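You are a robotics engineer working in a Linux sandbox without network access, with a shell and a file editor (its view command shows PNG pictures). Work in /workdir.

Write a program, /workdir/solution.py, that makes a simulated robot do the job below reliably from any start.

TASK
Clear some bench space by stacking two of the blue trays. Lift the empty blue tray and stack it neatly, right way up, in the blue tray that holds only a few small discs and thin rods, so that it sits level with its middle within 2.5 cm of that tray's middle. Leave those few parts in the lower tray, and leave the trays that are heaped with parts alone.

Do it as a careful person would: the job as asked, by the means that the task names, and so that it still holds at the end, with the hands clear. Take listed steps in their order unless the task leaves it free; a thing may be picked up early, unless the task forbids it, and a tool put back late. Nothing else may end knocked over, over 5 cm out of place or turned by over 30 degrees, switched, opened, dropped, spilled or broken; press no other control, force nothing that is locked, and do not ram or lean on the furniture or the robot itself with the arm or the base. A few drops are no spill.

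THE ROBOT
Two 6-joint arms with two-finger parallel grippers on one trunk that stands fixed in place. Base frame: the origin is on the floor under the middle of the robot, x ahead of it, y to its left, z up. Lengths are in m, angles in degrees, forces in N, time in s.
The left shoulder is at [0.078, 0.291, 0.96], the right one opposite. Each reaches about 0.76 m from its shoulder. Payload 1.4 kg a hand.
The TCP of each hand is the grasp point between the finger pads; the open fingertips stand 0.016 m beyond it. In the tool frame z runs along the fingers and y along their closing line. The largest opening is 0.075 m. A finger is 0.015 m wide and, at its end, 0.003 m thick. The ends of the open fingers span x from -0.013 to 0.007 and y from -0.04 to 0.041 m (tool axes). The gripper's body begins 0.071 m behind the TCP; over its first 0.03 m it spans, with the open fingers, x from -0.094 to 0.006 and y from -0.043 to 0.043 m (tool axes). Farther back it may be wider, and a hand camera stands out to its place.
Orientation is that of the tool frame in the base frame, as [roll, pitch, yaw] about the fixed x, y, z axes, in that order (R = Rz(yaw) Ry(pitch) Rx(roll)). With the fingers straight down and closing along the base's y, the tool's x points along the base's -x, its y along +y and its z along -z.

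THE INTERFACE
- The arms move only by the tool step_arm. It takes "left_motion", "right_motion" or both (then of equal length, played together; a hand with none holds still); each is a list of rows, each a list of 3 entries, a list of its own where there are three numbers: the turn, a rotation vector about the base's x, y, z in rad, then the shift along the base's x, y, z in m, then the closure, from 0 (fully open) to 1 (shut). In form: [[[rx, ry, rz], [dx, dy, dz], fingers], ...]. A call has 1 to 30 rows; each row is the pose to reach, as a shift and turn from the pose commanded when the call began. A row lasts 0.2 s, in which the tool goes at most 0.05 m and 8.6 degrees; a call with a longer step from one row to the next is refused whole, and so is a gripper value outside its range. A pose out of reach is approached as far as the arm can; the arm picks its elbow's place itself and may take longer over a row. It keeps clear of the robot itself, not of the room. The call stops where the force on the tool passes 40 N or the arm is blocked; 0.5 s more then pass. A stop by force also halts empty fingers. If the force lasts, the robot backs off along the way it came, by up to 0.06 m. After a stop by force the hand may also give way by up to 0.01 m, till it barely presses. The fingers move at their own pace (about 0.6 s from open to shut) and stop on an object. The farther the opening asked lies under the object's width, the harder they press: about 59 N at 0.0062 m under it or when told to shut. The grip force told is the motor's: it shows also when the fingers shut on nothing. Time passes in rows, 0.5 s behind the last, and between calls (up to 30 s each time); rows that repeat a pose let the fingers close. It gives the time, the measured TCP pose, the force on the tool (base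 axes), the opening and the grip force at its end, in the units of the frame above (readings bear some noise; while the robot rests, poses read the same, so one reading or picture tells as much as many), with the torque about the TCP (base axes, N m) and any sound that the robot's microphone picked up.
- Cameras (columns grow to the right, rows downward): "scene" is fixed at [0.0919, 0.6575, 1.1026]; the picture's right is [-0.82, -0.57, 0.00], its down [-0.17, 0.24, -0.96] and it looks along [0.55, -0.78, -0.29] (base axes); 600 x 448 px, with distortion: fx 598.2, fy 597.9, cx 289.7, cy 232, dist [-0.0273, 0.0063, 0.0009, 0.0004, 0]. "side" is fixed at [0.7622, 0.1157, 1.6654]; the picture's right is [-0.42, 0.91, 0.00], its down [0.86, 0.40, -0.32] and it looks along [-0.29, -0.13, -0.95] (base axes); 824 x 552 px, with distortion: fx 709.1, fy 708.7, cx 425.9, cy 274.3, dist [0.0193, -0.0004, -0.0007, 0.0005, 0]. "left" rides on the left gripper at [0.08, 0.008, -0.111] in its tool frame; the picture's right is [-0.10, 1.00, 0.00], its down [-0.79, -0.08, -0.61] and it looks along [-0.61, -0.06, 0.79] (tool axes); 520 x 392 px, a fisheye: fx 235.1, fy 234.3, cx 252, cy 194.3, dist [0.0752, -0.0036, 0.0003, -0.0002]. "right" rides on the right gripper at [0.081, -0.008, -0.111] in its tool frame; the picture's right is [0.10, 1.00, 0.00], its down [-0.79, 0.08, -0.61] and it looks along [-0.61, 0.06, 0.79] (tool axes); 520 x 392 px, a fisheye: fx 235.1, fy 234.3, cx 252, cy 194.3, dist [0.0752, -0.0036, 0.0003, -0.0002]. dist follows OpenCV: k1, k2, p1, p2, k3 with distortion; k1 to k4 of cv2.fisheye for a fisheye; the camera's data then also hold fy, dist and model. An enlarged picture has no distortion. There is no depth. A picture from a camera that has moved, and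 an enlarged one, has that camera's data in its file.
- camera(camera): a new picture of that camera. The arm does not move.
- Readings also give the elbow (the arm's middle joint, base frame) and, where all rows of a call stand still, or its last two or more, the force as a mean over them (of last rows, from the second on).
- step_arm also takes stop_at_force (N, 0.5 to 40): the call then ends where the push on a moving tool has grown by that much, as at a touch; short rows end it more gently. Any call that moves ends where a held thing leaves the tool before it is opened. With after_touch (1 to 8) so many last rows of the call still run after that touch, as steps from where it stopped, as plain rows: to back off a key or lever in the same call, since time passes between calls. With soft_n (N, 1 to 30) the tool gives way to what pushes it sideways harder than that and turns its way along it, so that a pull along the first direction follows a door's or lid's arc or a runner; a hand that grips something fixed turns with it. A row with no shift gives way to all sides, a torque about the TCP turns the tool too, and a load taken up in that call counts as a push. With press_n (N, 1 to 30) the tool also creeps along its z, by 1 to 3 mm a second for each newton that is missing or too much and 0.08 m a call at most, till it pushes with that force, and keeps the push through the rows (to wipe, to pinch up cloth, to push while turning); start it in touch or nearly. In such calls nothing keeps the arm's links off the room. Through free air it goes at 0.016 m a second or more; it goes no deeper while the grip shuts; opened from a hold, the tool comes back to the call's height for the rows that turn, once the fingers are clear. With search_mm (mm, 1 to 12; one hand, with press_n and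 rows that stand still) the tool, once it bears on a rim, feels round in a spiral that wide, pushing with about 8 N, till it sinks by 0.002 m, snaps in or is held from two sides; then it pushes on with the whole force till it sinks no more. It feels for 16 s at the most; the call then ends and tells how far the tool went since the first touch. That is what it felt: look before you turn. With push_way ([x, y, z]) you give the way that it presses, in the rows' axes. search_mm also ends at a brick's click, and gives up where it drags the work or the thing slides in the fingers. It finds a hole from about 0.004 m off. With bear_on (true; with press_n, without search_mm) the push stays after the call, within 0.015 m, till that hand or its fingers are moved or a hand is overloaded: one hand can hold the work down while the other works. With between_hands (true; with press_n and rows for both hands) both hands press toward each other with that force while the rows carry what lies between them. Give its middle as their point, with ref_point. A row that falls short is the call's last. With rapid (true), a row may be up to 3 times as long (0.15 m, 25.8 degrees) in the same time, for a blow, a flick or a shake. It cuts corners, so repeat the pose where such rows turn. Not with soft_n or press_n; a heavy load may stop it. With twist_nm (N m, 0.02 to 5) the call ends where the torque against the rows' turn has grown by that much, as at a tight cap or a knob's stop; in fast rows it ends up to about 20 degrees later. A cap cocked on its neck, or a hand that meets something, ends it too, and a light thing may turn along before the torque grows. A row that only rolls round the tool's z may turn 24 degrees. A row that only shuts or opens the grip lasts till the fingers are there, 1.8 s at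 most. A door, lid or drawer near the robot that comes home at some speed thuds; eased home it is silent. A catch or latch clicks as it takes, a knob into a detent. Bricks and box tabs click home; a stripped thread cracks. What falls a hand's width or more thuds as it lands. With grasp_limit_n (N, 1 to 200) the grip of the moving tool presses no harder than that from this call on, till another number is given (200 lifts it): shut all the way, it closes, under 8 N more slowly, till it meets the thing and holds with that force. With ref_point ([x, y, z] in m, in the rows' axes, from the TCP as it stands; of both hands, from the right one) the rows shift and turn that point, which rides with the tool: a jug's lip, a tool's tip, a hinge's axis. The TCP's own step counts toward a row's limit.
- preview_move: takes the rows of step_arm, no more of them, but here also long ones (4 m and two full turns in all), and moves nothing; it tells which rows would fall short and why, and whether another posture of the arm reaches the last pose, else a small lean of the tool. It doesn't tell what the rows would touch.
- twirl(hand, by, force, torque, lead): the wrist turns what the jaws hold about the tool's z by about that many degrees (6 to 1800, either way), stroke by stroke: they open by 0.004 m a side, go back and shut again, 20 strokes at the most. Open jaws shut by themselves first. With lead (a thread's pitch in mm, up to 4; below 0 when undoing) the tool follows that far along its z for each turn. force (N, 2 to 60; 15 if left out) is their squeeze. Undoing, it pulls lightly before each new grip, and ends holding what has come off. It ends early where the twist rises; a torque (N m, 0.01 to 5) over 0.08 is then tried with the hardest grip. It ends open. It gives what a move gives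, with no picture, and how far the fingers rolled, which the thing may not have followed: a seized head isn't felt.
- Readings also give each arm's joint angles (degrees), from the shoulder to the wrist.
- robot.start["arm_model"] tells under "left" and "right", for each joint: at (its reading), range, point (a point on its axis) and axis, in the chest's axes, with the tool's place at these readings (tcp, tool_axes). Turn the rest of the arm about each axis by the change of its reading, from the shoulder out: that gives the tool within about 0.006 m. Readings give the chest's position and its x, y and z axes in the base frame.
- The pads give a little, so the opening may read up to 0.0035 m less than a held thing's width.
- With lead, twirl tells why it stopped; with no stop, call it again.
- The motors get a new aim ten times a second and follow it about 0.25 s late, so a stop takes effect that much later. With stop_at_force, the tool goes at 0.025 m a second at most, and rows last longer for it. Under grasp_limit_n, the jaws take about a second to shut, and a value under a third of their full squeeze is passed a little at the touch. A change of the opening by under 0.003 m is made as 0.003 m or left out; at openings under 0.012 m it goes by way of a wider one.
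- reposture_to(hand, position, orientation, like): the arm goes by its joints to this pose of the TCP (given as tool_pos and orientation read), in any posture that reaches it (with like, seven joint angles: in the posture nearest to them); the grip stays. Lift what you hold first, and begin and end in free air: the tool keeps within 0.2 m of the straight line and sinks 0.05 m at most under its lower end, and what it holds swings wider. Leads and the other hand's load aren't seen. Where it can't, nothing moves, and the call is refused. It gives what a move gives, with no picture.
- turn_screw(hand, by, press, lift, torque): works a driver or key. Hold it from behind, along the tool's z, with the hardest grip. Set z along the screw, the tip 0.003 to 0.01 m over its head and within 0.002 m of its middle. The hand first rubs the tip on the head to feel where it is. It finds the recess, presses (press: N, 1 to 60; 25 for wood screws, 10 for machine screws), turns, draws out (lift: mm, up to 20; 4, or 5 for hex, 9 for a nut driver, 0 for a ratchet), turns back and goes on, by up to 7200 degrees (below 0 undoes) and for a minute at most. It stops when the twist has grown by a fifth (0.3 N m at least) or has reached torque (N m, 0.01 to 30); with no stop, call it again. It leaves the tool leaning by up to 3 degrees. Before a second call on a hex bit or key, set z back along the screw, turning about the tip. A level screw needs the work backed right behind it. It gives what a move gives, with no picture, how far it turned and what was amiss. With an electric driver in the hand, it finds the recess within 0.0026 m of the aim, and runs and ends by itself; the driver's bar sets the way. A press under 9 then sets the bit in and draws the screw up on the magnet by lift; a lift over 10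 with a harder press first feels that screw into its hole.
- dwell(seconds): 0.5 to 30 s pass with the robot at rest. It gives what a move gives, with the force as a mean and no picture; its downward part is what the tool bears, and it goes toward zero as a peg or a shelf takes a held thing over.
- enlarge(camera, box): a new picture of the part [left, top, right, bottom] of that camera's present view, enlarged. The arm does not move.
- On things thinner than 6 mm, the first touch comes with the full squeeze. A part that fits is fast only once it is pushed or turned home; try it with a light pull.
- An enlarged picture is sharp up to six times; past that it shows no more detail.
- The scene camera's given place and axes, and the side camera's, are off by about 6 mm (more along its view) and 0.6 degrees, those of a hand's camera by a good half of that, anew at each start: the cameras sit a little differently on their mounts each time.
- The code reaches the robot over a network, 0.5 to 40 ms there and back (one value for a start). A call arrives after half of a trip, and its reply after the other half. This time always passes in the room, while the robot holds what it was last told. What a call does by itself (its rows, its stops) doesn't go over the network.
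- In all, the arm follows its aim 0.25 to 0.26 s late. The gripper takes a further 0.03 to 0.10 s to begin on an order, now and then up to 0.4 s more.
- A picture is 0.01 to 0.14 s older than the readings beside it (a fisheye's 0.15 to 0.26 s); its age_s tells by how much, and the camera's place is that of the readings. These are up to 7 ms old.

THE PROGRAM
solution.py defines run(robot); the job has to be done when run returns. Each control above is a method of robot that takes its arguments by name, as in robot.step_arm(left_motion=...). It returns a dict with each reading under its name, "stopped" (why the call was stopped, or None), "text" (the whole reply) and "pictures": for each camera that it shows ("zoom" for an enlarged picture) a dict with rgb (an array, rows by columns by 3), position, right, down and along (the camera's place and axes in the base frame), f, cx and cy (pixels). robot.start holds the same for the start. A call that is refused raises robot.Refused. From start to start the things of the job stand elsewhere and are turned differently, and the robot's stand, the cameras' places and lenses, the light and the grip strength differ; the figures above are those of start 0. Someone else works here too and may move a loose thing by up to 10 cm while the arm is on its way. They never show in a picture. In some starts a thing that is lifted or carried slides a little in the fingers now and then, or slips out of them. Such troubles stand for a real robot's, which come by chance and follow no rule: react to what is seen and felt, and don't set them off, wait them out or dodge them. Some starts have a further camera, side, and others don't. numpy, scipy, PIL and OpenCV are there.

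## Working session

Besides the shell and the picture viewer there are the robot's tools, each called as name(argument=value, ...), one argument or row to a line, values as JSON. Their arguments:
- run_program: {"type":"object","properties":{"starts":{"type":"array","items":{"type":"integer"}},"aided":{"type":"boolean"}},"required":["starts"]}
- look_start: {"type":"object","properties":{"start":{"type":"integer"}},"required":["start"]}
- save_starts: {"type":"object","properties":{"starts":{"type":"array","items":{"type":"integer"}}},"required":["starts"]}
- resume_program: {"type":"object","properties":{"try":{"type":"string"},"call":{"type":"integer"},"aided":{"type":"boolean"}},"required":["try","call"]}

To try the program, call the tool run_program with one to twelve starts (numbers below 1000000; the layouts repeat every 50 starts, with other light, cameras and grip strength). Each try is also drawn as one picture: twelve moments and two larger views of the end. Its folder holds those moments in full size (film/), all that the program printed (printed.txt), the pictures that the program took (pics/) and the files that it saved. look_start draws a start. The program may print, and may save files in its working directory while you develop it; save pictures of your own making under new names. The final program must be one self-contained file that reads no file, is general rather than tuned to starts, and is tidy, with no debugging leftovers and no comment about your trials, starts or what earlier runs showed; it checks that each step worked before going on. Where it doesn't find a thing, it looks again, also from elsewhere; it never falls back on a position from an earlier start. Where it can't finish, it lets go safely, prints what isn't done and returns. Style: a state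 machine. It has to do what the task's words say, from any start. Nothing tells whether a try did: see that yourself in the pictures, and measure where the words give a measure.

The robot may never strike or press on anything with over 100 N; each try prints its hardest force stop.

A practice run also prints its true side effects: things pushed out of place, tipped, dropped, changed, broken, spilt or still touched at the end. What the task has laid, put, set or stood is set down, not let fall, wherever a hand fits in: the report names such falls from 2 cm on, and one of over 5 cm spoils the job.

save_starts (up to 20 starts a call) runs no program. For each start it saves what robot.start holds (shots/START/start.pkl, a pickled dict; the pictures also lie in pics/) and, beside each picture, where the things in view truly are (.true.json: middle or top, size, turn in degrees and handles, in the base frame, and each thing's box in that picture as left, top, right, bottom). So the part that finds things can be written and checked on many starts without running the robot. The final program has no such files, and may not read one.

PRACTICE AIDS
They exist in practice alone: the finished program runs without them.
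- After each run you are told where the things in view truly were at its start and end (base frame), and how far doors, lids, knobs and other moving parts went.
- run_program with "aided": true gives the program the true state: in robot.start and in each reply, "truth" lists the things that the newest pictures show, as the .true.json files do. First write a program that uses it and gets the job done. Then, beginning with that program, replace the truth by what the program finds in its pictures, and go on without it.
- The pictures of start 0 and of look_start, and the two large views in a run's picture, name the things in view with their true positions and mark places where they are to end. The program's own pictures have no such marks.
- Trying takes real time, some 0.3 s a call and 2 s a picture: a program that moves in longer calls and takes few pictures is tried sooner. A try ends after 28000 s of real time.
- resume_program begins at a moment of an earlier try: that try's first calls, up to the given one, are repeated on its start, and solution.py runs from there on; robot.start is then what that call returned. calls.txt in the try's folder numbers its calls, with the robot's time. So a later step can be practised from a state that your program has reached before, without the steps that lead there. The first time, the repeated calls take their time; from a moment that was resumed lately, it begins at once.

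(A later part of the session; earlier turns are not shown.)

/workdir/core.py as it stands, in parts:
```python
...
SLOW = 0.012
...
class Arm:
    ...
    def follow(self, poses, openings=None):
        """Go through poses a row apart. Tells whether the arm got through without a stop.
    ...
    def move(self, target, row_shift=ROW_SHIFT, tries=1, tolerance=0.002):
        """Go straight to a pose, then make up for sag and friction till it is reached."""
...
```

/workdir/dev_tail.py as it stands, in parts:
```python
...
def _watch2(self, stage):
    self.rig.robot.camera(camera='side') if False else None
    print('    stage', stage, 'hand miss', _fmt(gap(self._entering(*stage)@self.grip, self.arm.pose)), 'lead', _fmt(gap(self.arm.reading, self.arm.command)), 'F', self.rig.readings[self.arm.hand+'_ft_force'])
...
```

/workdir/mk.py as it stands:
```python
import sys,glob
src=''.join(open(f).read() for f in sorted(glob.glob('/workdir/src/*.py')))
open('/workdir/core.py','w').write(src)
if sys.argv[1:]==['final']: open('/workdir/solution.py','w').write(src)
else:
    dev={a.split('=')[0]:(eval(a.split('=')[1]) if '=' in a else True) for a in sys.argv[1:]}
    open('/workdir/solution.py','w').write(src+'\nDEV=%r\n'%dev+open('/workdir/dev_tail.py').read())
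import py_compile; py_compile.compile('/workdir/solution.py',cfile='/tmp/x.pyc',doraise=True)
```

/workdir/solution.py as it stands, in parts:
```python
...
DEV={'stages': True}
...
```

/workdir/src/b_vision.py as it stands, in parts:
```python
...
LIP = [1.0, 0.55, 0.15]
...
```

```bash
cd /workdir && cat src/a_geom.py src/b_vision.py
```

```text
"""Stack the empty blue tray in the blue tray that holds a few small parts.

The trays are found by fitting the outline of their rim to the pictures of all cameras at once.
One hand pinches a wall of the empty tray, with the fingers leaning under its flange, while the
other hand serves as a further camera. A state machine (class Job) checks every step and repeats
it, or an earlier one, when a tray has moved or slipped.

Poses are 4 x 4 matrices in the base frame. A tray's frame lies in the middle of its rim, with x
across, y along and z up.
"""
import itertools
from collections import Counter, namedtuple
from copy import copy
from enum import Enum, auto

import cv2
import numpy as np
from scipy.linalg import block_diag
from scipy.spatial import ConvexHull
from scipy.spatial.transform import Rotation

BENCH_Z = 0.75
TRAY_HALF = np.array([0.1075, 0.1425])
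TRAY_HEIGHT = 0.036
TRAY_CORNER = 0.024
TRAY_FLANGE = 0.009
TRAY_LIP = 0.004
TRAY_FOOT_INSET = 0.020
NESTED_HEIGHT = 0.028
RIM_Z = BENCH_Z + TRAY_HEIGHT

HANDS = ("left", "right")
FULL_OPENING = 0.075
FINGERTIP = 0.016
UP = np.array([0.0, 0.0, 1.0])


# ---------------------------------------------------------------------------------- geometry

def rot(vector):
    return Rotation.from_rotvec(vector).as_matrix()


def rotvec(matrix):
    return Rotation.from_matrix(matrix).as_rotvec()


def pose(axes=None, origin=(0.0, 0.0, 0.0)):
    frame = np.eye(4)
    if axes is not None:
        frame[:3, :3] = axes
    frame[:3, 3] = origin
    return frame


def inverse(frame):
    return pose(frame[:3, :3].T, -frame[:3, :3].T @ frame[:3, 3])


def place(frame, points):
    return points @ frame[:3, :3].T + frame[:3, 3]


def unit(vectors):
    return vectors / np.maximum(np.linalg.norm(vectors, axis=-1, keepdims=True), 1e-9)


def gap(start, end):
    """Shift and turn (base axes) that lead from one pose to another."""
    return np.r_[end[:3, 3] - start[:3, 3], rotvec(end[:3, :3] @ start[:3, :3].T)]


def nudged(frame, step):
    return pose(rot(step[3:]) @ frame[:3, :3], frame[:3, 3] + step[:3])


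def shifted(frame, shift):
    return pose(frame[:3, :3], frame[:3, 3] + shift)


def sizes(step):
    """Length (m) and angle (degrees) of a shift and turn."""
    return np.linalg.norm(step[:3]), np.degrees(np.linalg.norm(step[3:]))


def yaw_of(frame):
    return np.arctan2(frame[1, 0] - frame[0, 1], frame[0, 0] + frame[1, 1])


def tilt_of(frame):
    return np.degrees(np.arccos(np.clip(frame[2, 2], -1, 1)))


def level_pose(x, y, yaw, z=RIM_Z):
    return pose(rot(UP * yaw), (x, y, z))


def half_turned(frame):
    return frame @ pose(rot(UP * np.pi))


def twin(frame, like):
    """Of a tray's two equal poses, the one that is turned most like another pose."""
    return frame if frame[:3, 0] @ like[:3, 0] >= 0 else half_turned(frame)


def box_corners(xs, ys, zs):
    return np.array(list(itertools.product(xs, ys, zs)), float)


class Solid:
    """A convex body that can hide points from a camera."""

    def __init__(self, corners):
        self.corners = corners
        self.planes = np.unique(ConvexHull(corners).equations.round(5), axis=0)

    def hides(self, frame, eye, points, margin=0.0):
        back = inverse(frame)
        eye, points = place(back, eye), place(back, points)
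        outside = self.planes[:, :3] @ eye + self.planes[:, 3] - margin
        rate = (points - eye) @ self.planes[:, :3].T
        crossing = -outside / np.where(np.abs(rate) < 1e-9, 1e-9, rate)
        enter = np.where(rate < 0, crossing, 0.0).max(axis=1)
        leave = np.where(rate >= 0, crossing, 1.0).min(axis=1)
        return np.maximum(enter, 0.0) < np.minimum(leave, 1.0)


def tray_outline(spacing):
    """Points round the rim's outer edge and their outward normals."""
    points, normals = [], []
    core = TRAY_HALF - TRAY_CORNER
    centres = [core * signs for signs in ((1, 1), (-1, 1), (-1, -1), (1, -1))]
    for k, centre in enumerate(centres):
        count = max(2, round(TRAY_CORNER * np.pi / 2 / spacing))
        for angle in (k + (np.arange(count) + 0.5) / count) * np.pi / 2:
            normals.append(np.array([np.cos(angle), np.sin(angle)]))
            points.append(centre + TRAY_CORNER * normals[-1])
        side = centres[(k + 1) % 4] - centre
        count = max(1, round(np.linalg.norm(side) / spacing))
        for share in (np.arange(count) + 0.5) / count:
            normals.append(unit(np.array([side[1], -side[0]])))
            points.append(centre + share * side + TRAY_CORNER * normals[-1])
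    zeros = np.zeros((len(points), 1))
    return np.hstack([points, zeros]), np.hstack([normals, zeros])


def tray_solid(*rings):
    """The hull of some rings of the tray, each given by its inset and its depth under the rim."""
    points, normals = tray_outline(0.02)
    return Solid(np.vstack([points - inset * normals - depth * UP for inset, depth in rings]))


RIM_POINTS, RIM_NORMALS = tray_outline(0.007)
TRAY_BRIM = tray_solid((0.0, 0.0), (0.0, TRAY_LIP))
TRAY_BODY = tray_solid((TRAY_FLANGE - 0.002, 0.0), (TRAY_FOOT_INSET, TRAY_HEIGHT))

FINGER = Solid(np.vstack([box_corners((-0.013, 0.007), (0.0, 0.004), [FINGERTIP]),
                          box_corners((-0.094, 0.007), (0.0, 0.006), [-0.071]),
                          box_corners((-0.045, 0.007), (0.0, 0.030), [-0.058, -0.071])]))
PALM = Solid(box_corners((-0.094, 0.012), (-0.052, 0.052), (-0.105, -0.062)))
WRIST = Solid(box_corners((-0.080, -0.008), (-0.036, 0.036), (-0.20, -0.10)))
CAMERA_STALK = Solid(box_corners((0.0, 0.1), (-0.015, 0.015), (-0.125, -0.095)))
LINK = Solid(box_corners((-0.04, 0.04), (-0.04, 0.04), (-0.04, 0.04)))


def hand_solids(opening):
    """The solids of a hand, each with its pose in the tool frame."""
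    finger = pose(origin=(0, opening / 2, 0))
    fingers = [(FINGER, np.diag([1.0, side, 1.0, 1.0]) @ finger) for side in (1.0, -1.0)]
    return fingers + [(solid, np.eye(4)) for solid in (PALM, WRIST, CAMERA_STALK)]


# ------------------------------------------------------------------------------------ vision

def weight(shift, turn_degrees):
    """The inverse covariance of a pose, from the standard deviations of its shift and turn."""
    return np.diag(np.r_[np.ones(3) * shift, np.radians(np.ones(3) * turn_degrees)] ** -2.0)


FIXED_CAMERA = weight(0.005, 0.5)
HAND_CAMERA = weight(0.006, 3.5)
CALIBRATED = weight(0.0005, 0.05)
ON_BENCH = weight((0.1, 0.1, 0.001), (0.1, 0.1, 30))
STILL_THERE = weight((0.01, 0.01, 0.001), (0.1, 0.1, 4))
LOOSE = weight(0.04, 12)

NARROW = (0.008, 0.006, 0.004, 0.003)
WIDE = (0.03, 0.025, 0.018, 0.012) + NARROW
SHADE = 0.35
ON_EDGE = 2.5
LIP = [1.0, 0.55, 0.15]


class Guess:
    """A pose that a fit may change: what is expected of it, how firmly, and its present value."""

    def __init__(self, expected, firmness, start=None):
        self.expected = expected
        self.firmness = firmness
        self.pose = expected if start is None else start
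        self.certainty = firmness

    def learnt(self):
        """A new guess that expects what the last fit found."""
        return Guess(self.pose, np.linalg.inv(np.linalg.inv(self.certainty) + np.linalg.inv(CALIBRATED)))


def tray_blue(rgb):
    """About 1 on the lit faces of a blue tray, even overexposed ones, and about 0 elsewhere."""
    red, green, blue = cv2.split(rgb)
    plain = 4.0 * blue - 1.4 * red - 2.8 * green
    clipped = np.clip((blue - 215) / 25, 0, 1) * (7.0 * (blue - red) - 70)
    measure = np.clip(np.maximum(plain, clipped), 0, blue)
    strong = measure[(measure > 70) & (blue > 1.6 * red)]
    return measure / np.float32(np.percentile(strong, 70) if strong.size > 200 else 220)


def sample(image, pixels):
    pixels = pixels.astype(np.float32)
    return cv2.remap(image, pixels[..., 0], pixels[..., 1], cv2.INTER_LINEAR, borderMode=cv2.BORDER_REPLICATE)


class View:
    """One picture. Its camera rides on a mount (a hand or a stand) whose true pose is a Guess."""

    def __init__(self, name, picture, mount_reading, mount, blockers):
        self.name = name
        self.picture = picture
        self.mount_reading = mount_reading
        self.mount = mount
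        self.blockers = blockers
        axes = np.column_stack([picture["right"], picture["down"], picture["along"]])
        self.on_mount = inverse(mount_reading) @ pose(Rotation.from_matrix(axes).as_matrix(), picture["position"])
        self.rgb = cv2.GaussianBlur(picture["rgb"].astype(np.float32), (0, 0), 0.7)
        self.blue = tray_blue(self.rgb)
        light = self.rgb[..., 1] + self.rgb[..., 2]
        on_trays = light[self.blue > 0.8]
        self.light = light / np.float32(np.percentile(on_trays, 70) if on_trays.size else 400)

    @property
    def pose(self):
        return self.mount.pose @ self.on_mount

    def project(self, points):
        """Pixels of points in the base frame, and which of them lie in the picture."""
        lens = self.picture
        local = place(inverse(self.pose), points)
        radial = np.maximum(np.hypot(local[:, 0], local[:, 1]), 1e-9)
        angle = np.arctan2(radial, local[:, 2])
        dist = np.r_[lens.get("dist", []), np.zeros(5)]
        if lens.get("model") == "fisheye":
            seen = angle < 1.05
            bent = angle * np.polyval(np.r_[dist[3::-1], 1.0], angle ** 2)
            flat = local[:, :2] * (bent / radial)[:, None]
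        else:
            seen = angle < 0.9
            x, y = (local[:, :2] / np.where(seen, local[:, 2], 1.0)[:, None]).T
            r2 = x * x + y * y
            scale = 1 + r2 * (dist[0] + r2 * (dist[1] + r2 * dist[4]))
            flat = np.c_[x * scale + 2 * dist[2] * x * y + dist[3] * (r2 + 2 * x * x),
                         y * scale + 2 * dist[3] * x * y + dist[2] * (r2 + 2 * y * y)]
        pixels = flat * (lens["f"], lens.get("fy", lens["f"])) + (lens["cx"], lens["cy"])
        height, width = self.blue.shape
        return pixels, seen & (pixels > 3).all(axis=1) & (pixels < (width - 4, height - 4)).all(axis=1)

    def behind_own_hand(self, points):
        """Which points the camera's own hand hides. That hand truly is where the camera is."""
        hidden = np.zeros(len(points), bool)
        error = self.mount.pose @ inverse(self.mount_reading)
        for hand, solid, frame in self.blockers:
            if hand == self.name and solid not in (CAMERA_STALK, LINK):
                hidden |= solid.hides(error @ frame, self.pose[:3, 3], points, 0.002)
        return hidden

    def maybe_hidden(self, points):
        hidden = self.behind_own_hand(points)
        for hand, solid, frame in self.blockers:
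            if hand != self.name:
                hidden |= solid.hides(frame, self.pose[:3, 3], points, 0.008)
        return hidden


class RimEdges:
    """Where a view shows the edge of a tray's rim, within some reach (m) of the tray's pose.

    Against the room the edge is the end of the bright blue. On a side that faces the camera it is
    the step from the lit flange to the shaded wall under it. Under another tray both are fainter.
    """

    def __init__(self, view, tray, others, reach):
        self.view = view
        self.local, self.misses, self.expected = np.zeros((0, 3)), np.zeros(0), 0
        local, outward, walled, shaded = self._visible(tray, others)
        if len(local):
            doubtful = view.maybe_hidden(place(tray, local))
            rows = self._search(tray, local, outward, walled, shaded, np.where(doubtful, NARROW[-1], reach))
            self.expected = (~doubtful).sum() + (doubtful[rows] & (np.abs(self.misses) < ON_EDGE)).sum()

    def _visible(self, tray, others):
        """The rim's points that can show an edge, their normals, and what kind of edge that is."""
        eye = self.view.pose[:3, 3]
        sight = unit(place(inverse(tray), eye) - RIM_POINTS)
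        facing = (sight * RIM_NORMALS).sum(axis=1)
        walled = TRAY_HEIGHT * facing - TRAY_FOOT_INSET * sight[:, 2] > 0.008
        points = place(tray, RIM_POINTS)
        keep = self.view.project(points)[1] & ~self.view.behind_own_hand(points) & (sight[:, 2] > 0.05)
        shaded = np.zeros(len(points), bool)
        for other in others:
            beside = place(inverse(other), points)
            above = beside[:, 2] > -0.002
            shaded |= (beside[:, 2] < -0.01) & (outline_distance(beside) < 0.06)
            keep &= (above & walled) | ~TRAY_BRIM.hides(other, eye, eye + 3 * (points - eye), 0.003)
            keep &= above | ~TRAY_BODY.hides(other, eye, points, 0.003)
        down_the_lip = np.where(facing > 0, np.where(shaded, LIP[0], LIP[1]), LIP[2])
        local = RIM_POINTS - np.outer(down_the_lip * TRAY_LIP, UP)
        return local[keep], RIM_NORMALS[keep], walled[keep], shaded[keep]

    def _search(self, tray, local, outward, walled, shaded, reach):
        """Look across the rim for its edge. Tells at which of the points one was found."""
        view = self.view
        points = place(tray, local)
        pixels = view.project(points)[0]
        along = unit(view.project(place(tray, local + 0.001 * np.cross(UP, outward)))[0] - pixels)
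        across = np.c_[-along[:, 1], along[:, 0]]
        scale = view.picture["f"] / np.linalg.norm(points - view.pose[:3, 3], axis=1)
        pitch = np.maximum(0.5, np.where(walled, 0.0007, 0.0004) * scale)
        window = np.maximum(reach * scale / pitch, 5)[:, None]
        ticks = np.arange(-int(window.max()) - 8, int(window.max()) + 9)
        line = pixels[:, None] + (pitch[:, None] * ticks)[..., None] * across[:, None]
        blue, light = (cv2.GaussianBlur(sum(sample(image, line + k * along[:, None]) for k in (-2, 0, 2)) / 3,
                                        (13, 1), 1.6) / np.where(shaded, SHADE, 1)[:, None]
                       for image in (view.blue, view.light))
        profile = np.where(walled[:, None], light, blue)
        drop = np.roll(profile, 3, axis=1) - np.roll(profile, -3, axis=1)
        usable = ((drop >= np.roll(drop, 1, axis=1)) & (drop > np.roll(drop, -1, axis=1)) & (drop > 0.14)
                  & (np.abs(ticks) <= window) & (np.roll(blue, 5, axis=1) > 0.55))
        merit = np.where(usable, drop * (1 - 0.6 * (ticks / window) ** 2), 0)
        rows = np.flatnonzero(merit.max(axis=1) > 0)
        best = merit[rows].argmax(axis=1)
        before, at, after = (drop[rows, best + k] for k in (-1, 0, 1))
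        offsets = pitch[rows] * (ticks[best] + 0.5 * (before - after) / np.minimum(before - 2 * at + after, -1e-6))
        self.local, self.across = local[rows], across[rows]
        self.pixels = pixels[rows] + offsets[:, None] * self.across
        self.noise = np.hypot(0.5, np.where(walled, 0.0009, 0.0006) * scale)[rows]
        self.misses = offsets / self.noise
        return rows

    def misses_at(self, points):
        """How far the edges lie outside these points of the rim, in units of their noise."""
        return ((self.pixels - self.view.project(points)[0]) * self.across).sum(axis=1) / self.noise


def fit(views, trays, reaches):
    """Move the trays and the cameras' mounts (Guesses) till the rims lie on the pictures' edges."""
    guesses = list(trays) + [view.mount for view in views]
    for reach in reaches:
        matches = [(t, len(trays) + v, RimEdges(view, tray.pose, [o.pose for o in trays if o is not tray], reach))
                   for v, view in enumerate(views) for t, tray in enumerate(trays)]
        for _ in range(3):
            normal = block_diag(*(guess.firmness for guess in guesses))
            pull = normal @ np.concatenate([gap(guess.pose, guess.expected) for guess in guesses])
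            for t, v, edges in matches:
                if not len(edges.local):
                    continue
                points = place(guesses[t].pose, edges.local)
                misses = edges.misses_at(points)
                slope = np.column_stack([misses - edges.misses_at(points + 1e-4 * axis) for axis in np.eye(3)]) / 1e-4
                jacobian = np.zeros((len(points), len(pull)))
                for index, sign in ((t, 1), (v, -1)):
                    lever = points - guesses[index].pose[:3, 3]
                    jacobian[:, 6 * index:6 * index + 6] = sign * np.c_[slope, np.cross(lever, slope)]
                trust = 0.15 / (1 + (misses / max(ON_EDGE, 600 * reach)) ** 2) ** 2
                normal += jacobian.T @ (trust[:, None] * jacobian)
                pull += jacobian.T @ (trust * misses)
            for k, step in enumerate(np.linalg.solve(normal, pull).reshape(-1, 6)):
                guesses[k].pose = nudged(guesses[k].pose, step)
                guesses[k].certainty = normal[6 * k:6 * k + 6, 6 * k:6 * k + 6]


def support(views, trays):
    """For each view and tray (a pose): how many rim points lie on an edge, and how many should."""
    counts = np.zeros((len(views), len(trays), 2))
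    for (v, view), (t, tray) in itertools.product(enumerate(views), enumerate(trays)):
        edges = RimEdges(view, tray, [other for k, other in enumerate(trays) if k != t], NARROW[-1])
        counts[v, t] = (np.abs(edges.misses) < ON_EDGE).sum(), edges.expected
    return counts


def share(counts):
    """The part of the expected rim points that were found; few expected points count for little."""
    found, expected = counts.reshape(-1, 2).sum(axis=0)
    return found / max(expected, 30)


def outline_distance(local):
    """Distance of points in a tray's plane from the rim's outer edge, below 0 inside it."""
    past = np.abs(local[..., :2]) - (TRAY_HALF - TRAY_CORNER)
    return np.linalg.norm(np.maximum(past, 0), axis=-1) + np.minimum(past.max(axis=-1), 0) - TRAY_CORNER


def plane_grid(xs, ys, z):
    grid = np.dstack(np.meshgrid(xs, ys, indexing="ij"))
    return np.dstack([grid, np.full(grid.shape[:2], z)])


def rim_template(yaw, cell):
    """A mask that counts for blue just inside a rim's outline and against blue just outside it."""
    ticks = cell * np.arange(-int(0.2 / cell), int(0.2 / cell) + 1)
    distance = outline_distance(plane_grid(ticks, ticks, 0.0) @ rot(UP * yaw))
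    inside, outside = (distance < 0) & (distance > -0.022), (distance > 0) & (distance < 0.018)
    return (inside / inside.sum() - outside / outside.sum()).astype(np.float32) / 2


def tray_candidates(view, height=RIM_Z, cell=0.006):
    """Rough poses of whatever looks like a level tray within the arms' range."""
    grid = plane_grid(np.arange(0.0, 1.1, cell), np.arange(-0.7, 0.7, cell), height)
    points = grid.reshape(-1, 3)
    pixels, seen = view.project(points)
    blue = sample(view.blue, pixels.reshape(*grid.shape[:2], 2)).ravel()
    doubtful = seen & (blue < 0.6)
    seen[doubtful] = ~view.maybe_hidden(points[doubtful])
    evidence = (seen * np.clip(4 * (blue - 0.55), -1, 1)).reshape(grid.shape[:2]).astype(np.float32)
    yaws = np.radians(np.arange(0, 180, 6))
    scores = np.stack([cv2.filter2D(evidence, -1, rim_template(yaw, cell), borderType=cv2.BORDER_CONSTANT)
                       for yaw in yaws])
    scores[:, np.linalg.norm(grid[..., :2], axis=2) > 0.95] = 0
    found = []
    while len(found) < 4 and scores.max() > 0.22:
        k, i, j = np.unravel_index(scores.argmax(), scores.shape)
        found.append(level_pose(*grid[i, j, :2], yaws[k], height))
        scores[:, np.linalg.norm(grid - grid[i, j], axis=2) < 0.15] = 0
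    return found


def floor_cover(views, tray):
    """The part of a tray's floor that lies under parts, or None if too little of it shows."""
    cell = 0.002
    half = TRAY_HALF - TRAY_FOOT_INSET - 0.008
    grid = plane_grid(np.arange(-half[0], half[0], cell), np.arange(-half[1], half[1], cell), 0.005 - TRAY_HEIGHT)
    points = place(tray, grid.reshape(-1, 3))
    covered = shown = 0
    for view in views:
        if share(support([view], [tray])) < 0.85:
            continue
        eye = place(inverse(tray), view.pose[:3, 3])
        at_rim = grid + (eye - grid) * grid[..., 2:] / (grid[..., 2:] - eye[2])
        pixels, seen = view.project(points)
        seen = (seen & ~view.maybe_hidden(points)).reshape(grid.shape[:2]) & (outline_distance(at_rim) < -TRAY_FLANGE)
        pixels = pixels.reshape(*grid.shape[:2], 2)
        seen = cv2.erode((seen & (sample(view.light, pixels) > 0.5)).astype(np.uint8), np.ones((9, 9))) > 0
        speck = cv2.morphologyEx(sample(view.rgb, pixels)[..., 0], cv2.MORPH_TOPHAT, np.ones((15, 15))) > 32
        covered += (seen & (speck | (sample(view.blue, pixels) < 0.3))).sum()
        shown += seen.sum()
    return covered / shown if shown > 0.4 * len(points) else None
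```

```bash
cd /workdir && cat src/c_arm.py src/d_trays.py
```

```text
# -------------------------------------------------------------------------------------- arms

ROW_SHIFT = 0.03
ROW_TURN = 6.0
MAX_ROWS = 30
SLOW = 0.012


def tool_pose(readings, hand):
    axes = Rotation.from_euler("xyz", readings[hand + "_orientation"], degrees=True).as_matrix()
    return pose(axes, readings[hand + "_tool_pos"])


def straight_line(start, end, row_shift=ROW_SHIFT, row_turn=ROW_TURN):
    """Poses, a row apart, from just after one pose to another."""
    step = gap(start, end)
    length, angle = sizes(step)
    count = int(max(length / row_shift, angle / row_turn)) + 1
    return [nudged(start, step * (k + 1) / count) for k in range(count)]


class Kinematics:
    """An arm's joints, from the model in robot.start. Angles are in radians."""

    def __init__(self, start, hand):
        model = start["arm_model"][hand]
        chest = pose(np.array(start["chest axes"], float).T, start["chest position"])
        self.hand = hand
        self.moving = [k for k, (low, high) in enumerate(model["range"]) if high > low]
        self.zero = np.radians(model["at"])[self.moving]
        self.low, self.high = np.radians(model["range"])[self.moving].T
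        self.points = place(chest, np.array(model["point"])[self.moving])
        self.axes = unit(np.array(model["axis"])[self.moving] @ chest[:3, :3].T)
        self.tool = chest @ pose(Rotation.from_matrix(np.array(model["tool_axes"]).T).as_matrix(), model["tcp"])
        self.length = np.linalg.norm(np.diff(self.points[1:4], axis=0), axis=1).sum()

    def angles(self, readings):
        return np.radians(readings[self.hand + "_joint angles"])[self.moving]

    def forward(self, angles):
        """Tool poses, and each joint's place and axis, for rows of joint angles."""
        frames = np.tile(np.eye(4), (len(angles), 1, 1))
        points, axes = [], []
        for k, (point, axis) in enumerate(zip(self.points, self.axes)):
            points.append(frames[:, :3, :3] @ point + frames[:, :3, 3])
            axes.append(frames[:, :3, :3] @ axis)
            joint = np.tile(np.eye(4), (len(angles), 1, 1))
            joint[:, :3, :3] = rot(np.outer(angles[:, k] - self.zero[k], axis))
            joint[:, :3, 3] = point - joint[:, :3, :3] @ point
            frames = frames @ joint
        return frames @ self.tool, np.stack(points, axis=1), np.stack(axes, axis=1)

    def solve(self, tools):
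        """Joint angles for tool poses, and the room left: degrees to a joint's end or mm to full stretch."""
        angles = np.tile(np.radians([0.0, 30.0, 80.0, 45.0, 90.0, 0.0]), (len(tools), 1))
        low, high = np.r_[self.low[:2], 0.35, self.low[3:5], -4], np.r_[self.high[:5], 4]
        for _ in range(25):
            frames, points, axes = self.forward(angles)
            turn = rotvec(tools[:, :3, :3] @ frames[:, :3, :3].transpose(0, 2, 1))
            miss = np.c_[tools[:, :3, 3] - frames[:, :3, 3], 0.2 * turn]
            slope = np.dstack([np.cross(axes, frames[:, None, :3, 3] - points), 0.2 * axes])
            step = np.linalg.solve(slope @ slope.transpose(0, 2, 1) + 2e-4 * np.eye(6), slope @ miss[..., None])[..., 0]
            angles = np.clip(angles + step / np.maximum(1, 2 * np.abs(step).max(axis=1))[:, None], low, high)
        slack = 1000 * (self.length - np.linalg.norm(points[:, 3] - points[:, 1], axis=1))
        room = np.minimum(np.degrees(np.minimum(angles - self.low, self.high - angles)).min(axis=1), slack)
        return angles, room - 1000 * np.linalg.norm(miss, axis=1)

    def blockers(self, readings):
        """The solids of this arm, each with its pose."""
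        tool = tool_pose(readings, self.hand)
        parts = [(solid, tool @ frame) for solid, frame in hand_solids(readings[self.hand + "_gripper_width"])]
        joints = self.forward(self.angles(readings)[None])[1][0]
        for a, b in zip(joints[:4], joints[1:5]):
            turn = Rotation.align_vectors([b - a], [UP])[0].as_matrix()
            count = int(np.linalg.norm(b - a) / 0.06) + 2
            parts += [(LINK, pose(turn, centre)) for centre in np.linspace(a, b, count)]
        return [(self.hand, solid, frame) for solid, frame in parts]


class Arm:
    """One arm. Its methods take true poses; error is how far the hand truly lies from its reading."""

    def __init__(self, rig, hand):
        self.rig = rig
        self.hand = hand
        self.joints = Kinematics(rig.readings, hand)
        self.error = np.zeros(6)
        self.command = self.reading
        self.opening = self.width

    @property
    def width(self):
        return self.rig.readings[self.hand + "_gripper_width"]

    @property
    def reading(self):
        return tool_pose(self.rig.readings, self.hand)

    @property
    def pose(self):
        return nudged(self.reading, self.error)

    def _rows(self, steps, openings):
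        closures = np.clip(1 - np.array(openings) / FULL_OPENING, 0, 1)
        return {self.hand + "_motion": [[step[3:].tolist(), step[:3].tolist(), float(closure)]
                                        for step, closure in zip(steps, closures)]}

    def follow(self, poses, openings=None):
        """Go through poses a row apart. Tells whether the arm got through without a stop.

        Rows count from the last command, so the arm keeps its present sag under them.
        """
        openings = [self.opening] * len(poses) if openings is None else openings
        while poses:
            lead = straight_line(self.pose, poses[0], 1.5 * ROW_SHIFT, 1.3 * ROW_TURN)[:-1]
            poses, openings = lead + poses, [self.opening] * len(lead) + openings
            steps = [gap(self.pose, frame) for frame in poses[:MAX_ROWS]]
            self.rig.readings = self.rig.robot.step_arm(**self._rows(steps, openings))
            self.opening = openings[len(steps) - 1]
            if self.rig.readings["stopped"]:
                self.command = self.reading
                return False
            self.command = nudged(self.command, steps[-1])
            poses, openings = poses[MAX_ROWS:], openings[MAX_ROWS:]
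        return True

    def move(self, target, row_shift=ROW_SHIFT, tries=1, tolerance=0.002):
        """Go straight to a pose, then make up for sag and friction till it is reached."""
        for _ in range(tries):
            if not self.follow(straight_line(self.pose, target, row_shift, ROW_TURN * row_shift / ROW_SHIFT)):
                return False
            length, angle = sizes(gap(self.pose, target))
            if length < tolerance and angle < 250 * tolerance:
                break
        return True

    def unload(self):
        """Command the pose that the hand already has, so that it no longer bears or pushes anything."""
        return self.move(nudged(self.pose, gap(self.command, self.reading)), SLOW)

    def posture_for(self, target):
        return self.joints.solve(nudged(target, -self.error)[None])[0][0]

    def route(self, posture):
        """Poses, a row apart, that lead to a posture (joint angles) with all joints moving evenly."""
        start = self.joints.angles(self.rig.readings)
        fine = self.joints.forward(np.linspace(start, posture, 41))[0]
        length, angle = np.max([sizes(gap(a, b)) for a, b in zip(fine, fine[1:])], axis=0)
        count = int(40 * max(length / ROW_SHIFT, angle / ROW_TURN)) + 1
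        frames = self.joints.forward(np.linspace(start, posture, count + 1)[1:])[0]
        return [nudged(frame, self.error) for frame in frames]

    def travel(self, posture, opening):
        """Go to a posture through free air."""
        poses = self.route(posture)
        return self.follow(poses, [opening] * len(poses))

    def is_at(self, posture):
        return np.abs(self.joints.angles(self.rig.readings) - posture).max() < 0.1

    def set_opening(self, opening):
        return self.follow([self.pose] * 4, [opening] * 4)

    def can_follow(self, poses):
        """Ask the robot whether the arm gets through these poses clear of the robot itself."""
        rows = self._rows([gap(self.pose, frame) for frame in poses], [self.opening] * len(poses))
        return "fall short" not in self.rig.robot.preview_move(**rows)["text"]


class Rig:
    """The robot with its latest readings, its arms and what is known of its cameras' mounts."""

    def __init__(self, robot):
        self.robot = robot
        self.readings = robot.start
        self.arms = {hand: Arm(self, hand) for hand in HANDS}
        self.cameras = list(robot.start["pictures"])
        self.mounts = {}

    def take_views(self):
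        self.readings = self.robot.dwell(seconds=0.5)
        blockers = [part for arm in self.arms.values() for part in arm.joints.blockers(self.readings)]
        views = []
        for name in self.cameras:
            picture = self.robot.camera(camera=name)["pictures"][name]
            reading = self.arms[name].reading if name in HANDS else pose(origin=picture["position"])
            views.append(View(name, picture, reading, self._expected_mount(name, reading), blockers))
        return views

    def _calibrated(self, name, reading):
        """Whether a camera has stood still since its mount's true pose was learnt."""
        length, angle = sizes(gap(self.mounts[name][0], reading)) if name in self.mounts else (1, 1)
        return length < 0.0005 and angle < 0.2

    def _expected_mount(self, name, reading):
        if self._calibrated(name, reading):
            return copy(self.mounts[name][1])
        return Guess(reading, HAND_CAMERA, self.arms[name].pose) if name in HANDS else Guess(reading, FIXED_CAMERA)

    def learn_mounts(self, views):
        for view in views:
            if not self._calibrated(view.name, view.mount_reading):
                self.mounts[view.name] = view.mount_reading, view.mount.learnt()
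            if view.name in HANDS:
                self.arms[view.name].error = gap(view.mount_reading, view.mount.pose)


# ------------------------------------------------------------------------------------- trays

SURE = 0.85
LIKELY = 0.6
EMPTY_COVER = 0.012
HEAPED_COVER = 0.25

Sighting = namedtuple("Sighting", "shares poses mounts")


def sighting(views, trays, reaches):
    """Fit some trays (Guesses) to the views, and leave the views as they were."""
    before = [view.mount for view in views]
    for view in views:
        view.mount = copy(view.mount)
    fit(views, trays, reaches)
    poses = [tray.pose for tray in trays]
    counts = support(views, poses)
    found = Sighting([share(counts[:, t]) for t in range(len(trays))], poses, [view.mount for view in views])
    adopt(views, before)
    return found


def adopt(views, mounts):
    for view, mount in zip(views, mounts):
        view.mount = mount


def standing_trays(views):
    """The poses of the trays that stand on the bench. The views are brought to agree on them."""
    seen = [(sighting([view], [Guess(rough, ON_BENCH)], WIDE), view)
            for view in views for rough in tray_candidates(view)]
    trays = []
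    for found, view in sorted(seen, key=lambda item: (-round(item[0].shares[0], 1), item[1].name in HANDS)):
        tray = found.poses[0]
        if found.shares[0] > LIKELY and all(sizes(gap(tray, other))[0] > 1.6 * TRAY_HALF[0] for other in trays):
            trays.append(tray)
    if not trays:
        return []
    for view in views:
        adopt([view], sighting([view], [Guess(tray, STILL_THERE) for tray in trays], WIDE + WIDE).mounts)
    found = sighting(views, [Guess(tray, ON_BENCH) for tray in trays], WIDE)
    adopt(views, found.mounts)
    return [tray for tray, part in zip(found.poses, found.shares) if part > LIKELY]


def candidates_near(views, tray, heights):
    for height, view in itertools.product(heights, views):
        yield from (rough for rough in tray_candidates(view, height) if sizes(gap(rough, tray))[0] < 0.2)


def collide(spare, kit):
    """Whether the spare tray's rim would pass through the kit tray or the bench."""
    rim = place(inverse(kit) @ spare, RIM_POINTS)
    return rim[:, 2].min() < -TRAY_HEIGHT or ((outline_distance(rim) < -0.004) & (rim[:, 2] < 0.006)).any()


class Trays:
    """Where the empty tray (spare) and the tray with a few parts (kit) were last seen."""

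    def __init__(self, rig):
        self.rig = rig
        self.spare = self.kit = None

    def identify(self):
        """Find the trays on the bench and tell them apart by what lies in them."""
        views = self.rig.take_views()
        covers = [(floor_cover(views, tray), tray) for tray in standing_trays(views)]
        covers = [(cover, tray) for cover, tray in covers if cover is not None]
        empty = [tray for cover, tray in covers if cover < EMPTY_COVER]
        few = [tray for cover, tray in covers if EMPTY_COVER <= cover < HEAPED_COVER]
        if len(empty) != 1 or len(few) != 1:
            return False
        self.spare, self.kit = empty[0], few[0]
        self.rig.learn_mounts(views)
        return True

    def track(self, expected, pivot=None):
        """Look at both trays again, and search for one that is not where it was expected.

        A pivot is the point at which the spare tray is held, and about which it may have swung.
        """
        views = self.rig.take_views()
        best = self._best(views, [(expected, self.kit, reaches) for reaches in (NARROW, WIDE)])
        if min(best.shares) < SURE:
            best = self._best(views, self._elsewhere(views, expected, pivot, best), best)
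        if min(best.shares) < LIKELY:
            return False
        self.spare, self.kit = twin(best.poses[0], expected), twin(best.poses[1], self.kit)
        adopt(views, best.mounts)
        self.rig.learn_mounts(views)
        return True

    @staticmethod
    def _best(views, seeds, best=None):
        for spare, kit, reaches in seeds:
            level = level_pose(*kit[:2, 3], yaw_of(kit))
            found = sighting(views, [Guess(spare, LOOSE), Guess(level, STILL_THERE)], reaches)
            if collide(*found.poses):
                found = found._replace(shares=[0.0, 0.0])
            if best is None or sum(found.shares) > sum(best.shares) + 0.03:
                best = found
            if min(best.shares) > SURE:
                break
        return best

    def _elsewhere(self, views, expected, pivot, best):
        """Seeds for a tray that has swung in the hand, fallen or been moved."""
        spare, kit = (tray if part > LIKELY else old
                      for tray, part, old in zip(best.poses, best.shares, (expected, self.kit)))
        if best.shares[1] < SURE:
            yield from ((spare, rough, WIDE) for rough in candidates_near(views, kit, [RIM_Z]))
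        if best.shares[0] < SURE and pivot is not None:
            for angle, axis in itertools.product((0.25, -0.25, 0.5, -0.5, 0.75, -0.75), expected[:3, :2].T):
                yield pose(rot(angle * axis), pivot) @ shifted(expected, -pivot), kit, WIDE
        elif best.shares[0] < SURE:
            yield from ((rough, kit, WIDE) for rough in candidates_near(views, spare, RIM_Z + np.array([0, 0.025])))
```

```bash
cd /workdir && cat src/e_plan.py src/f_job.py
```

```text
# ---------------------------------------------------------------------------------- planning

GRIP_LEAN = np.radians(32)
GRIP_DEPTH = 0.021
GRIP_OPENING = 0.033
HELD_WIDTH = (0.005, 0.018)
HOVER = 0.08
OVER_HOVER = 0.05
CARRY_HEIGHT = 0.075
FOOT = np.r_[TRAY_HALF - 0.012, -TRAY_HEIGHT]
ENTRY_LEAN = np.radians([3.0, 4.0, 0.0])
ENTRY_START = (1.0, -0.007, -0.012)
ENTRY_STAGES = [(1.0, -0.007, 0.008), (1.0, 0.003, 0.008), (0.6, 0.003, 0.008), (0.3, 0.003, 0.008),
                (0.0, 0.002, 0.010)]
LEAST_ROOM = 10
AMPLE_ROOM = 35

Plan = namedtuple("Plan", "arm grip tools")


def wall_grip(side, offset, pitch, flip):
    """The tool's pose in a tray's frame when it pinches a wall, leaning under the flange."""
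    outward = rot(UP * side * np.pi / 2)[:, 0]
    ahead = -np.sin(GRIP_LEAN) * outward - np.cos(GRIP_LEAN) * UP
    closing = np.cos(GRIP_LEAN) * outward - np.sin(GRIP_LEAN) * UP
    axes = np.column_stack([np.cross(flip * closing, ahead), flip * closing, ahead]) @ rot([0, -np.radians(pitch), 0])
    edge = (TRAY_HALF[side % 2] - TRAY_FLANGE) * outward + offset * np.cross(UP, outward)
    return pose(axes, edge + TRAY_FLANGE / 2 * closing + GRIP_DEPTH * ahead - FINGERTIP * axes[:, 2])


def backed_off(tool, distance):
    return shifted(tool, -distance * tool[:3, 2])


def raised(tray, height):
    """A tray lifted straight up till its lowest point is so high over the bench."""
    return shifted(tray, UP * (RIM_Z + height - place(tray, RIM_POINTS)[:, 2].min()))


def turns_onto(spare, kit):
    """The two turns about the vertical that line one tray up with another, the smaller first."""
    turn = (yaw_of(kit) - yaw_of(spare) + np.pi / 2) % np.pi - np.pi / 2
    return turn, turn - np.copysign(np.pi, turn)


def carry_poses(spare, kit, turn, shares):
    """Level poses at some shares of the way to over the kit tray. The turn is done before the end."""
    return [level_pose(*(spare[:2, 3] + part * (kit - spare)[:2, 3]), yaw_of(spare) + turn * min(1, part / 0.8),
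                       RIM_Z + CARRY_HEIGHT) for part in shares]


def delivery(spare, kit, turn):
    """Some poses of the spare tray from carrying height to its place in the kit tray."""
    poses = carry_poses(spare, kit, turn, np.linspace(0, 1, 6))
    return poses + [shifted(poses[-1], UP * (NESTED_HEIGHT - CARRY_HEIGHT))]


def entering(kit, corner, lean, press, depth):
    """The spare tray's pose with one corner of its foot at some depth in the kit tray.

    The tray leans down to that corner (signs of x and y) by a share of ENTRY_LEAN, and the corner
    is shifted by press towards the two walls that meet there.
    """
    foot = FOOT * (*corner, 1)
    axes = rot(lean * ENTRY_LEAN * (-corner[1], corner[0], 0))
    return kit @ pose(axes, (*(foot[:2] + press * corner), -depth)) @ pose(origin=-foot)


def is_nested(spare, kit):
    """Whether all four corners of the spare tray's foot are inside the kit tray."""
    corners = place(inverse(twin(kit, spare)) @ spare, FOOT * box_corners((-1, 1), (-1, 1), [1]))
    return corners[:, 2].max() < -0.002 and np.linalg.norm(corners[:, :2].mean(axis=0)) < 0.01


def room_along(arm, paths):
    """For each path (tool poses), the least room that the arm has on it."""
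    paths = np.array(paths)
    angles, room = arm.joints.solve(paths.reshape(-1, 4, 4))
    jumps = np.abs(np.diff(angles.reshape(len(paths), -1, 6), axis=1)).max(axis=(1, 2)) > 1.5
    return np.where(jumps, -np.inf, room.reshape(len(paths), -1).min(axis=1))


def finger_clearance(spare, grip, kit):
    """How far the open finger outside the spare tray's wall stays from the kit tray."""
    outer = np.sign(grip[:2, 1] @ grip[:2, 3])
    corners = (FINGER.corners + (0, GRIP_OPENING / 2, 0)) * (1, outer, 1)
    points = np.vstack([np.linspace(a, b, 12) for a in corners[:4] for b in corners])
    local = place(inverse(kit) @ spare @ grip, points)
    return np.maximum(outline_distance(local), local[:, 2]).min()


def ranked_plans(arms, spare, kit):
    """The ways to stack the trays with one grip, the safest first."""
    choices = []
    for side, offset, pitch, flip in itertools.product(range(4), (0, -0.02, 0.02), (-15, 0, 15, 30), (1, -1)):
        grip = wall_grip(side, offset, pitch, flip)
        clearance = finger_clearance(spare, grip, kit)
        if clearance < 0:
            continue
        pick = [backed_off(spare @ grip, HOVER), spare @ grip]
        for turn in turns_onto(spare, kit):
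            tools = pick + [tray @ grip for tray in delivery(spare, kit, turn)]
            cost = (8 * (side % 2) + 600 * abs(offset) + abs(pitch) ** 2 / 100 + 4 * abs(turn)
                    + 1500 * max(0, 0.01 - clearance))
            choices.append((cost, grip, tools + [backed_off(tools[-1], HOVER)]))
    plans = []
    for arm in arms if choices else ():
        for (cost, grip, tools), room in zip(choices, room_along(arm, [tools for _, _, tools in choices])):
            if room > LEAST_ROOM:
                plans.append((cost - min(room, AMPLE_ROOM), Plan(arm, grip, tools)))
    return [plan for _, plan in sorted(plans, key=lambda item: item[0])]


# ----------------------------------------------------------------------------- state machine

# Postures, the same for either arm, from which its camera sees the bench past the fingers.
LOOKOUTS = np.radians([(-5, -22, 92, 70, 82, -40), (-44, -11, 114, 72, 32, 93), (40, -25, 100, 72, 128, -15)])


class State(Enum):
    SURVEY = auto()
    PLAN = auto()
    APPROACH = auto()
    GRASP = auto()
    LIFT = auto()
    CARRY = auto()
    ALIGN = auto()
    INSERT = auto()
    PUT_BACK = auto()
    RELEASE = auto()
    GIVE_UP = auto()
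    END = auto()


MOST_VISITS = {State.SURVEY: 12, State.GRASP: 6, State.CARRY: 20, State.ALIGN: 16, State.INSERT: 8}


class Job:
    """Each state is a method that acts, checks the result and returns the next state."""

    def __init__(self, robot):
        self.rig = Rig(robot)
        self.trays = Trays(self.rig)
        self.visits = Counter()
        self.blind_looks = 0
        self.arm = None
        self.grip = None
        self.source = None
        self.corner = None

    def run(self):
        state = State.SURVEY
        while state is not State.END:
            self.visits[state] += 1
            if self.visits[state] > MOST_VISITS.get(state, np.inf):
                state = State.GIVE_UP
            state = getattr(self, state.name.lower())()

    @property
    def holding(self):
        return self.arm is not None and self.arm.opening == 0 and HELD_WIDTH[0] < self.arm.width < HELD_WIDTH[1]

    def survey(self):
        """With both hands up and clear, find the trays and see whether they are stacked."""
        trays = self.trays
        lookout = LOOKOUTS[self.blind_looks % len(LOOKOUTS)]
        for arm in self.rig.arms.values():
            if not arm.is_at(lookout):
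                arm.travel(lookout, GRIP_OPENING)
        if not ((trays.spare is not None and trays.track(trays.spare)) or trays.identify()):
            self.blind_looks += 1
            return State.SURVEY
        if is_nested(trays.spare, trays.kit):
            print("Done: the empty tray sits level in the tray with the few parts.")
            return State.END
        return State.PLAN

    def plan(self):
        """Choose the hand and the grip."""
        for plan in ranked_plans(self.rig.arms.values(), self.trays.spare, self.trays.kit)[:12]:
            route = plan.arm.route(plan.arm.posture_for(shifted(plan.tools[0], OVER_HOVER * UP)))
            if plan.arm.can_follow(route[::-3][::-1] + plan.tools):
                self.arm, self.grip = plan.arm, plan.grip
                return State.APPROACH
        return State.GIVE_UP

    def approach(self):
        """Bring the hand over the wall that it is to pinch."""
        hover = backed_off(self.trays.spare @ self.grip, HOVER)
        posture = self.arm.posture_for(shifted(hover, OVER_HOVER * UP))
        arrived = self.arm.travel(posture, GRIP_OPENING) and self.arm.move(hover)
        return State.GRASP if arrived and self._still_there() else self._withdraw()

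    def grasp(self):
        """Put the fingers round the wall, see that they are, and shut them."""
        arm, trays = self.arm, self.trays
        for distance in (HOVER / 2, 0.0, 0.0, 0.0):
            if not (arm.move(backed_off(trays.spare @ self.grip, distance), SLOW, 3) and self._still_there()):
                break
            length, angle = sizes(gap(arm.pose, trays.spare @ self.grip))
            if length < 0.005 and angle < 3:
                arm.set_opening(0.0)
                self.source = trays.spare
                return State.LIFT if self.holding else State.RELEASE
        return self._withdraw()

    def lift(self):
        """Raise the tray, level, till all of it is at carrying height."""
        for _ in range(3):
            spare = self.trays.spare
            self.arm.move(level_pose(*spare[:2, 3], yaw_of(spare), RIM_Z + CARRY_HEIGHT) @ self.grip, SLOW, 2)
            if not self._watch():
                break
            if place(self.trays.spare, RIM_POINTS)[:, 2].min() > RIM_Z + CARRY_HEIGHT - 0.012:
                return State.CARRY
        return State.PUT_BACK

    def carry(self):
        """Carry the tray one leg of the way to over the kit tray."""
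        spare, kit = self.trays.spare, self.trays.kit
        turn = self._turn_within_reach()
        if turn is None:
            return State.PUT_BACK
        length = np.linalg.norm((kit - spare)[:2, 3])
        legs = int(max(length / 0.2, abs(turn) / 0.8)) + 1
        rows = int(max(length / 0.02, abs(turn) / 0.06) / legs) + 1
        tools = [tray @ self.grip for tray in carry_poses(spare, kit, turn, np.arange(1, rows + 1) / rows / legs)]
        self.arm.follow(tools) and self.arm.move(tools[-1], SLOW)
        if not self._watch():
            return State.PUT_BACK
        return State.ALIGN if self._over_kit() else State.CARRY

    def align(self):
        """Hold the tray just over the kit tray's rim, leaning down to a corner away from the hand."""
        away = np.abs(self.grip[:2, 3]).argmax()
        self.corner = np.full(2, (-1.0) ** self.visits[State.INSERT])
        self.corner[away] = -np.sign(self.grip[away, 3])
        self.arm.move(self._entering(*ENTRY_START) @ self.grip, SLOW, 3)
        if not self._watch():
            return State.PUT_BACK
        if not self._over_kit():
            return State.LIFT
        length, angle = sizes(gap(self._entering(*ENTRY_START), self.trays.spare))
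        return State.INSERT if length < 0.005 and angle < 1.5 else State.ALIGN

    def insert(self):
        """Dip the low corner in, slide it up to the kit tray's walls, and let the rest down."""
        for stage in ENTRY_STAGES:
            if not self.arm.move(self._entering(*stage) @ self.grip, SLOW / 3, 3, 0.0015):
                break
            if DEV.get('stages'): self._watch2(stage)
        if not self._watch():
            return State.PUT_BACK
        return State.RELEASE if is_nested(self.trays.spare, self.trays.kit) else State.ALIGN

    def put_back(self):
        """Set the tray down where it was taken from, to begin again."""
        for tray in (self.arm.pose @ inverse(self.grip), self.source):
            if self.holding:
                self.arm.move(raised(tray, CARRY_HEIGHT) @ self.grip, SLOW)
        if self.holding:
            self.arm.move(self.source @ self.grip, SLOW, 3)
            self.trays.spare = self.source
        return State.RELEASE

    def release(self):
        """Let the tray's support take its weight, then open the fingers as they draw back."""
        arm = self.arm
        arm.unload()
        parts = np.minimum(np.arange(1, 8) / 5, 1)
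        arm.follow([backed_off(arm.pose, 0.008 * part) for part in parts],
                   list(arm.width + (GRIP_OPENING - arm.width) * parts))
        return self._withdraw()

    def give_up(self):
        if self.holding:
            self.put_back()
            self.release()
        print("Not done: the empty tray could not be seen to sit level in the tray with the few parts.")
        return State.END

    def _withdraw(self):
        """Draw the open fingers back along themselves, then up."""
        start = self.arm.pose
        for distance in (0.015, 0.03, 0.06):
            self.arm.move(backed_off(start, distance), SLOW)
        self.arm.move(shifted(self.arm.pose, OVER_HOVER * UP))
        return State.SURVEY

    def _still_there(self):
        """Look at the trays. Tells whether both stand where they stood."""
        before = self.trays.spare, self.trays.kit
        if not self.trays.track(self.trays.spare):
            return False
        steps = [sizes(gap(old, new)) for old, new in zip(before, (self.trays.spare, self.trays.kit))]
        return all(length < 0.012 and angle < 5 for length, angle in steps)

    def _watch(self):
        """Look at the trays and measure how the held one lies in the hand. Tells whether it is still held."""
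        expected = self.arm.pose @ inverse(self.grip)
        if not self.holding or not self.trays.track(expected, self.arm.pose[:3, 3]):
            self.trays.spare = expected
            return False
        self.grip = inverse(self.trays.spare) @ self.arm.pose
        return self.holding

    def _turn_within_reach(self):
        spare, kit = self.trays.spare, self.trays.kit
        turns = turns_onto(spare, kit)
        rooms = room_along(self.arm, [[tray @ self.grip for tray in delivery(spare, kit, turn)] for turn in turns])
        best = 0 if rooms[0] > min(rooms[1], LEAST_ROOM) else 1
        return turns[best] if rooms[best] > 0 else None

    def _over_kit(self):
        offset = gap(twin(self.trays.kit, self.trays.spare), self.trays.spare)
        return np.linalg.norm(offset[:2]) < 0.035 and abs(offset[5]) < 0.15

    def _entering(self, lean, press, depth):
        return entering(twin(self.trays.kit, self.trays.spare), self.corner, lean, press, depth)


def run(robot):
    Job(robot).run()
```

```bash
cd /workdir && python - <<'E'
import re
p='src/f_job.py'
s=open(p).read()
s=s.replace("            if DEV.get('stages'): self._watch2(stage)\n","")
s=s.replace("        self.arm.follow(tools) and self.arm.move(tools[-1], SLOW)\n","        if self.arm.follow(tools):\n            self.arm.move(tools[-1], SLOW)\n")
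open(p,'w').write(s)
p='src/b_vision.py'
s=open(p).read()
s=s.replace("LIP = [1.0, 0.55, 0.15]\n","")
s=s.replace("down_the_lip = np.where(facing > 0, np.where(shaded, LIP[0], LIP[1]), LIP[2])","down_the_lip = np.where(facing > 0, np.where(shaded, 1.0, 0.55), 0.15)")
open(p,'w').write(s)
E
python mk.py && ls runs | tail -5
```

```text
008_start0
009_start0
010_start0
010_start1
010_start13
```

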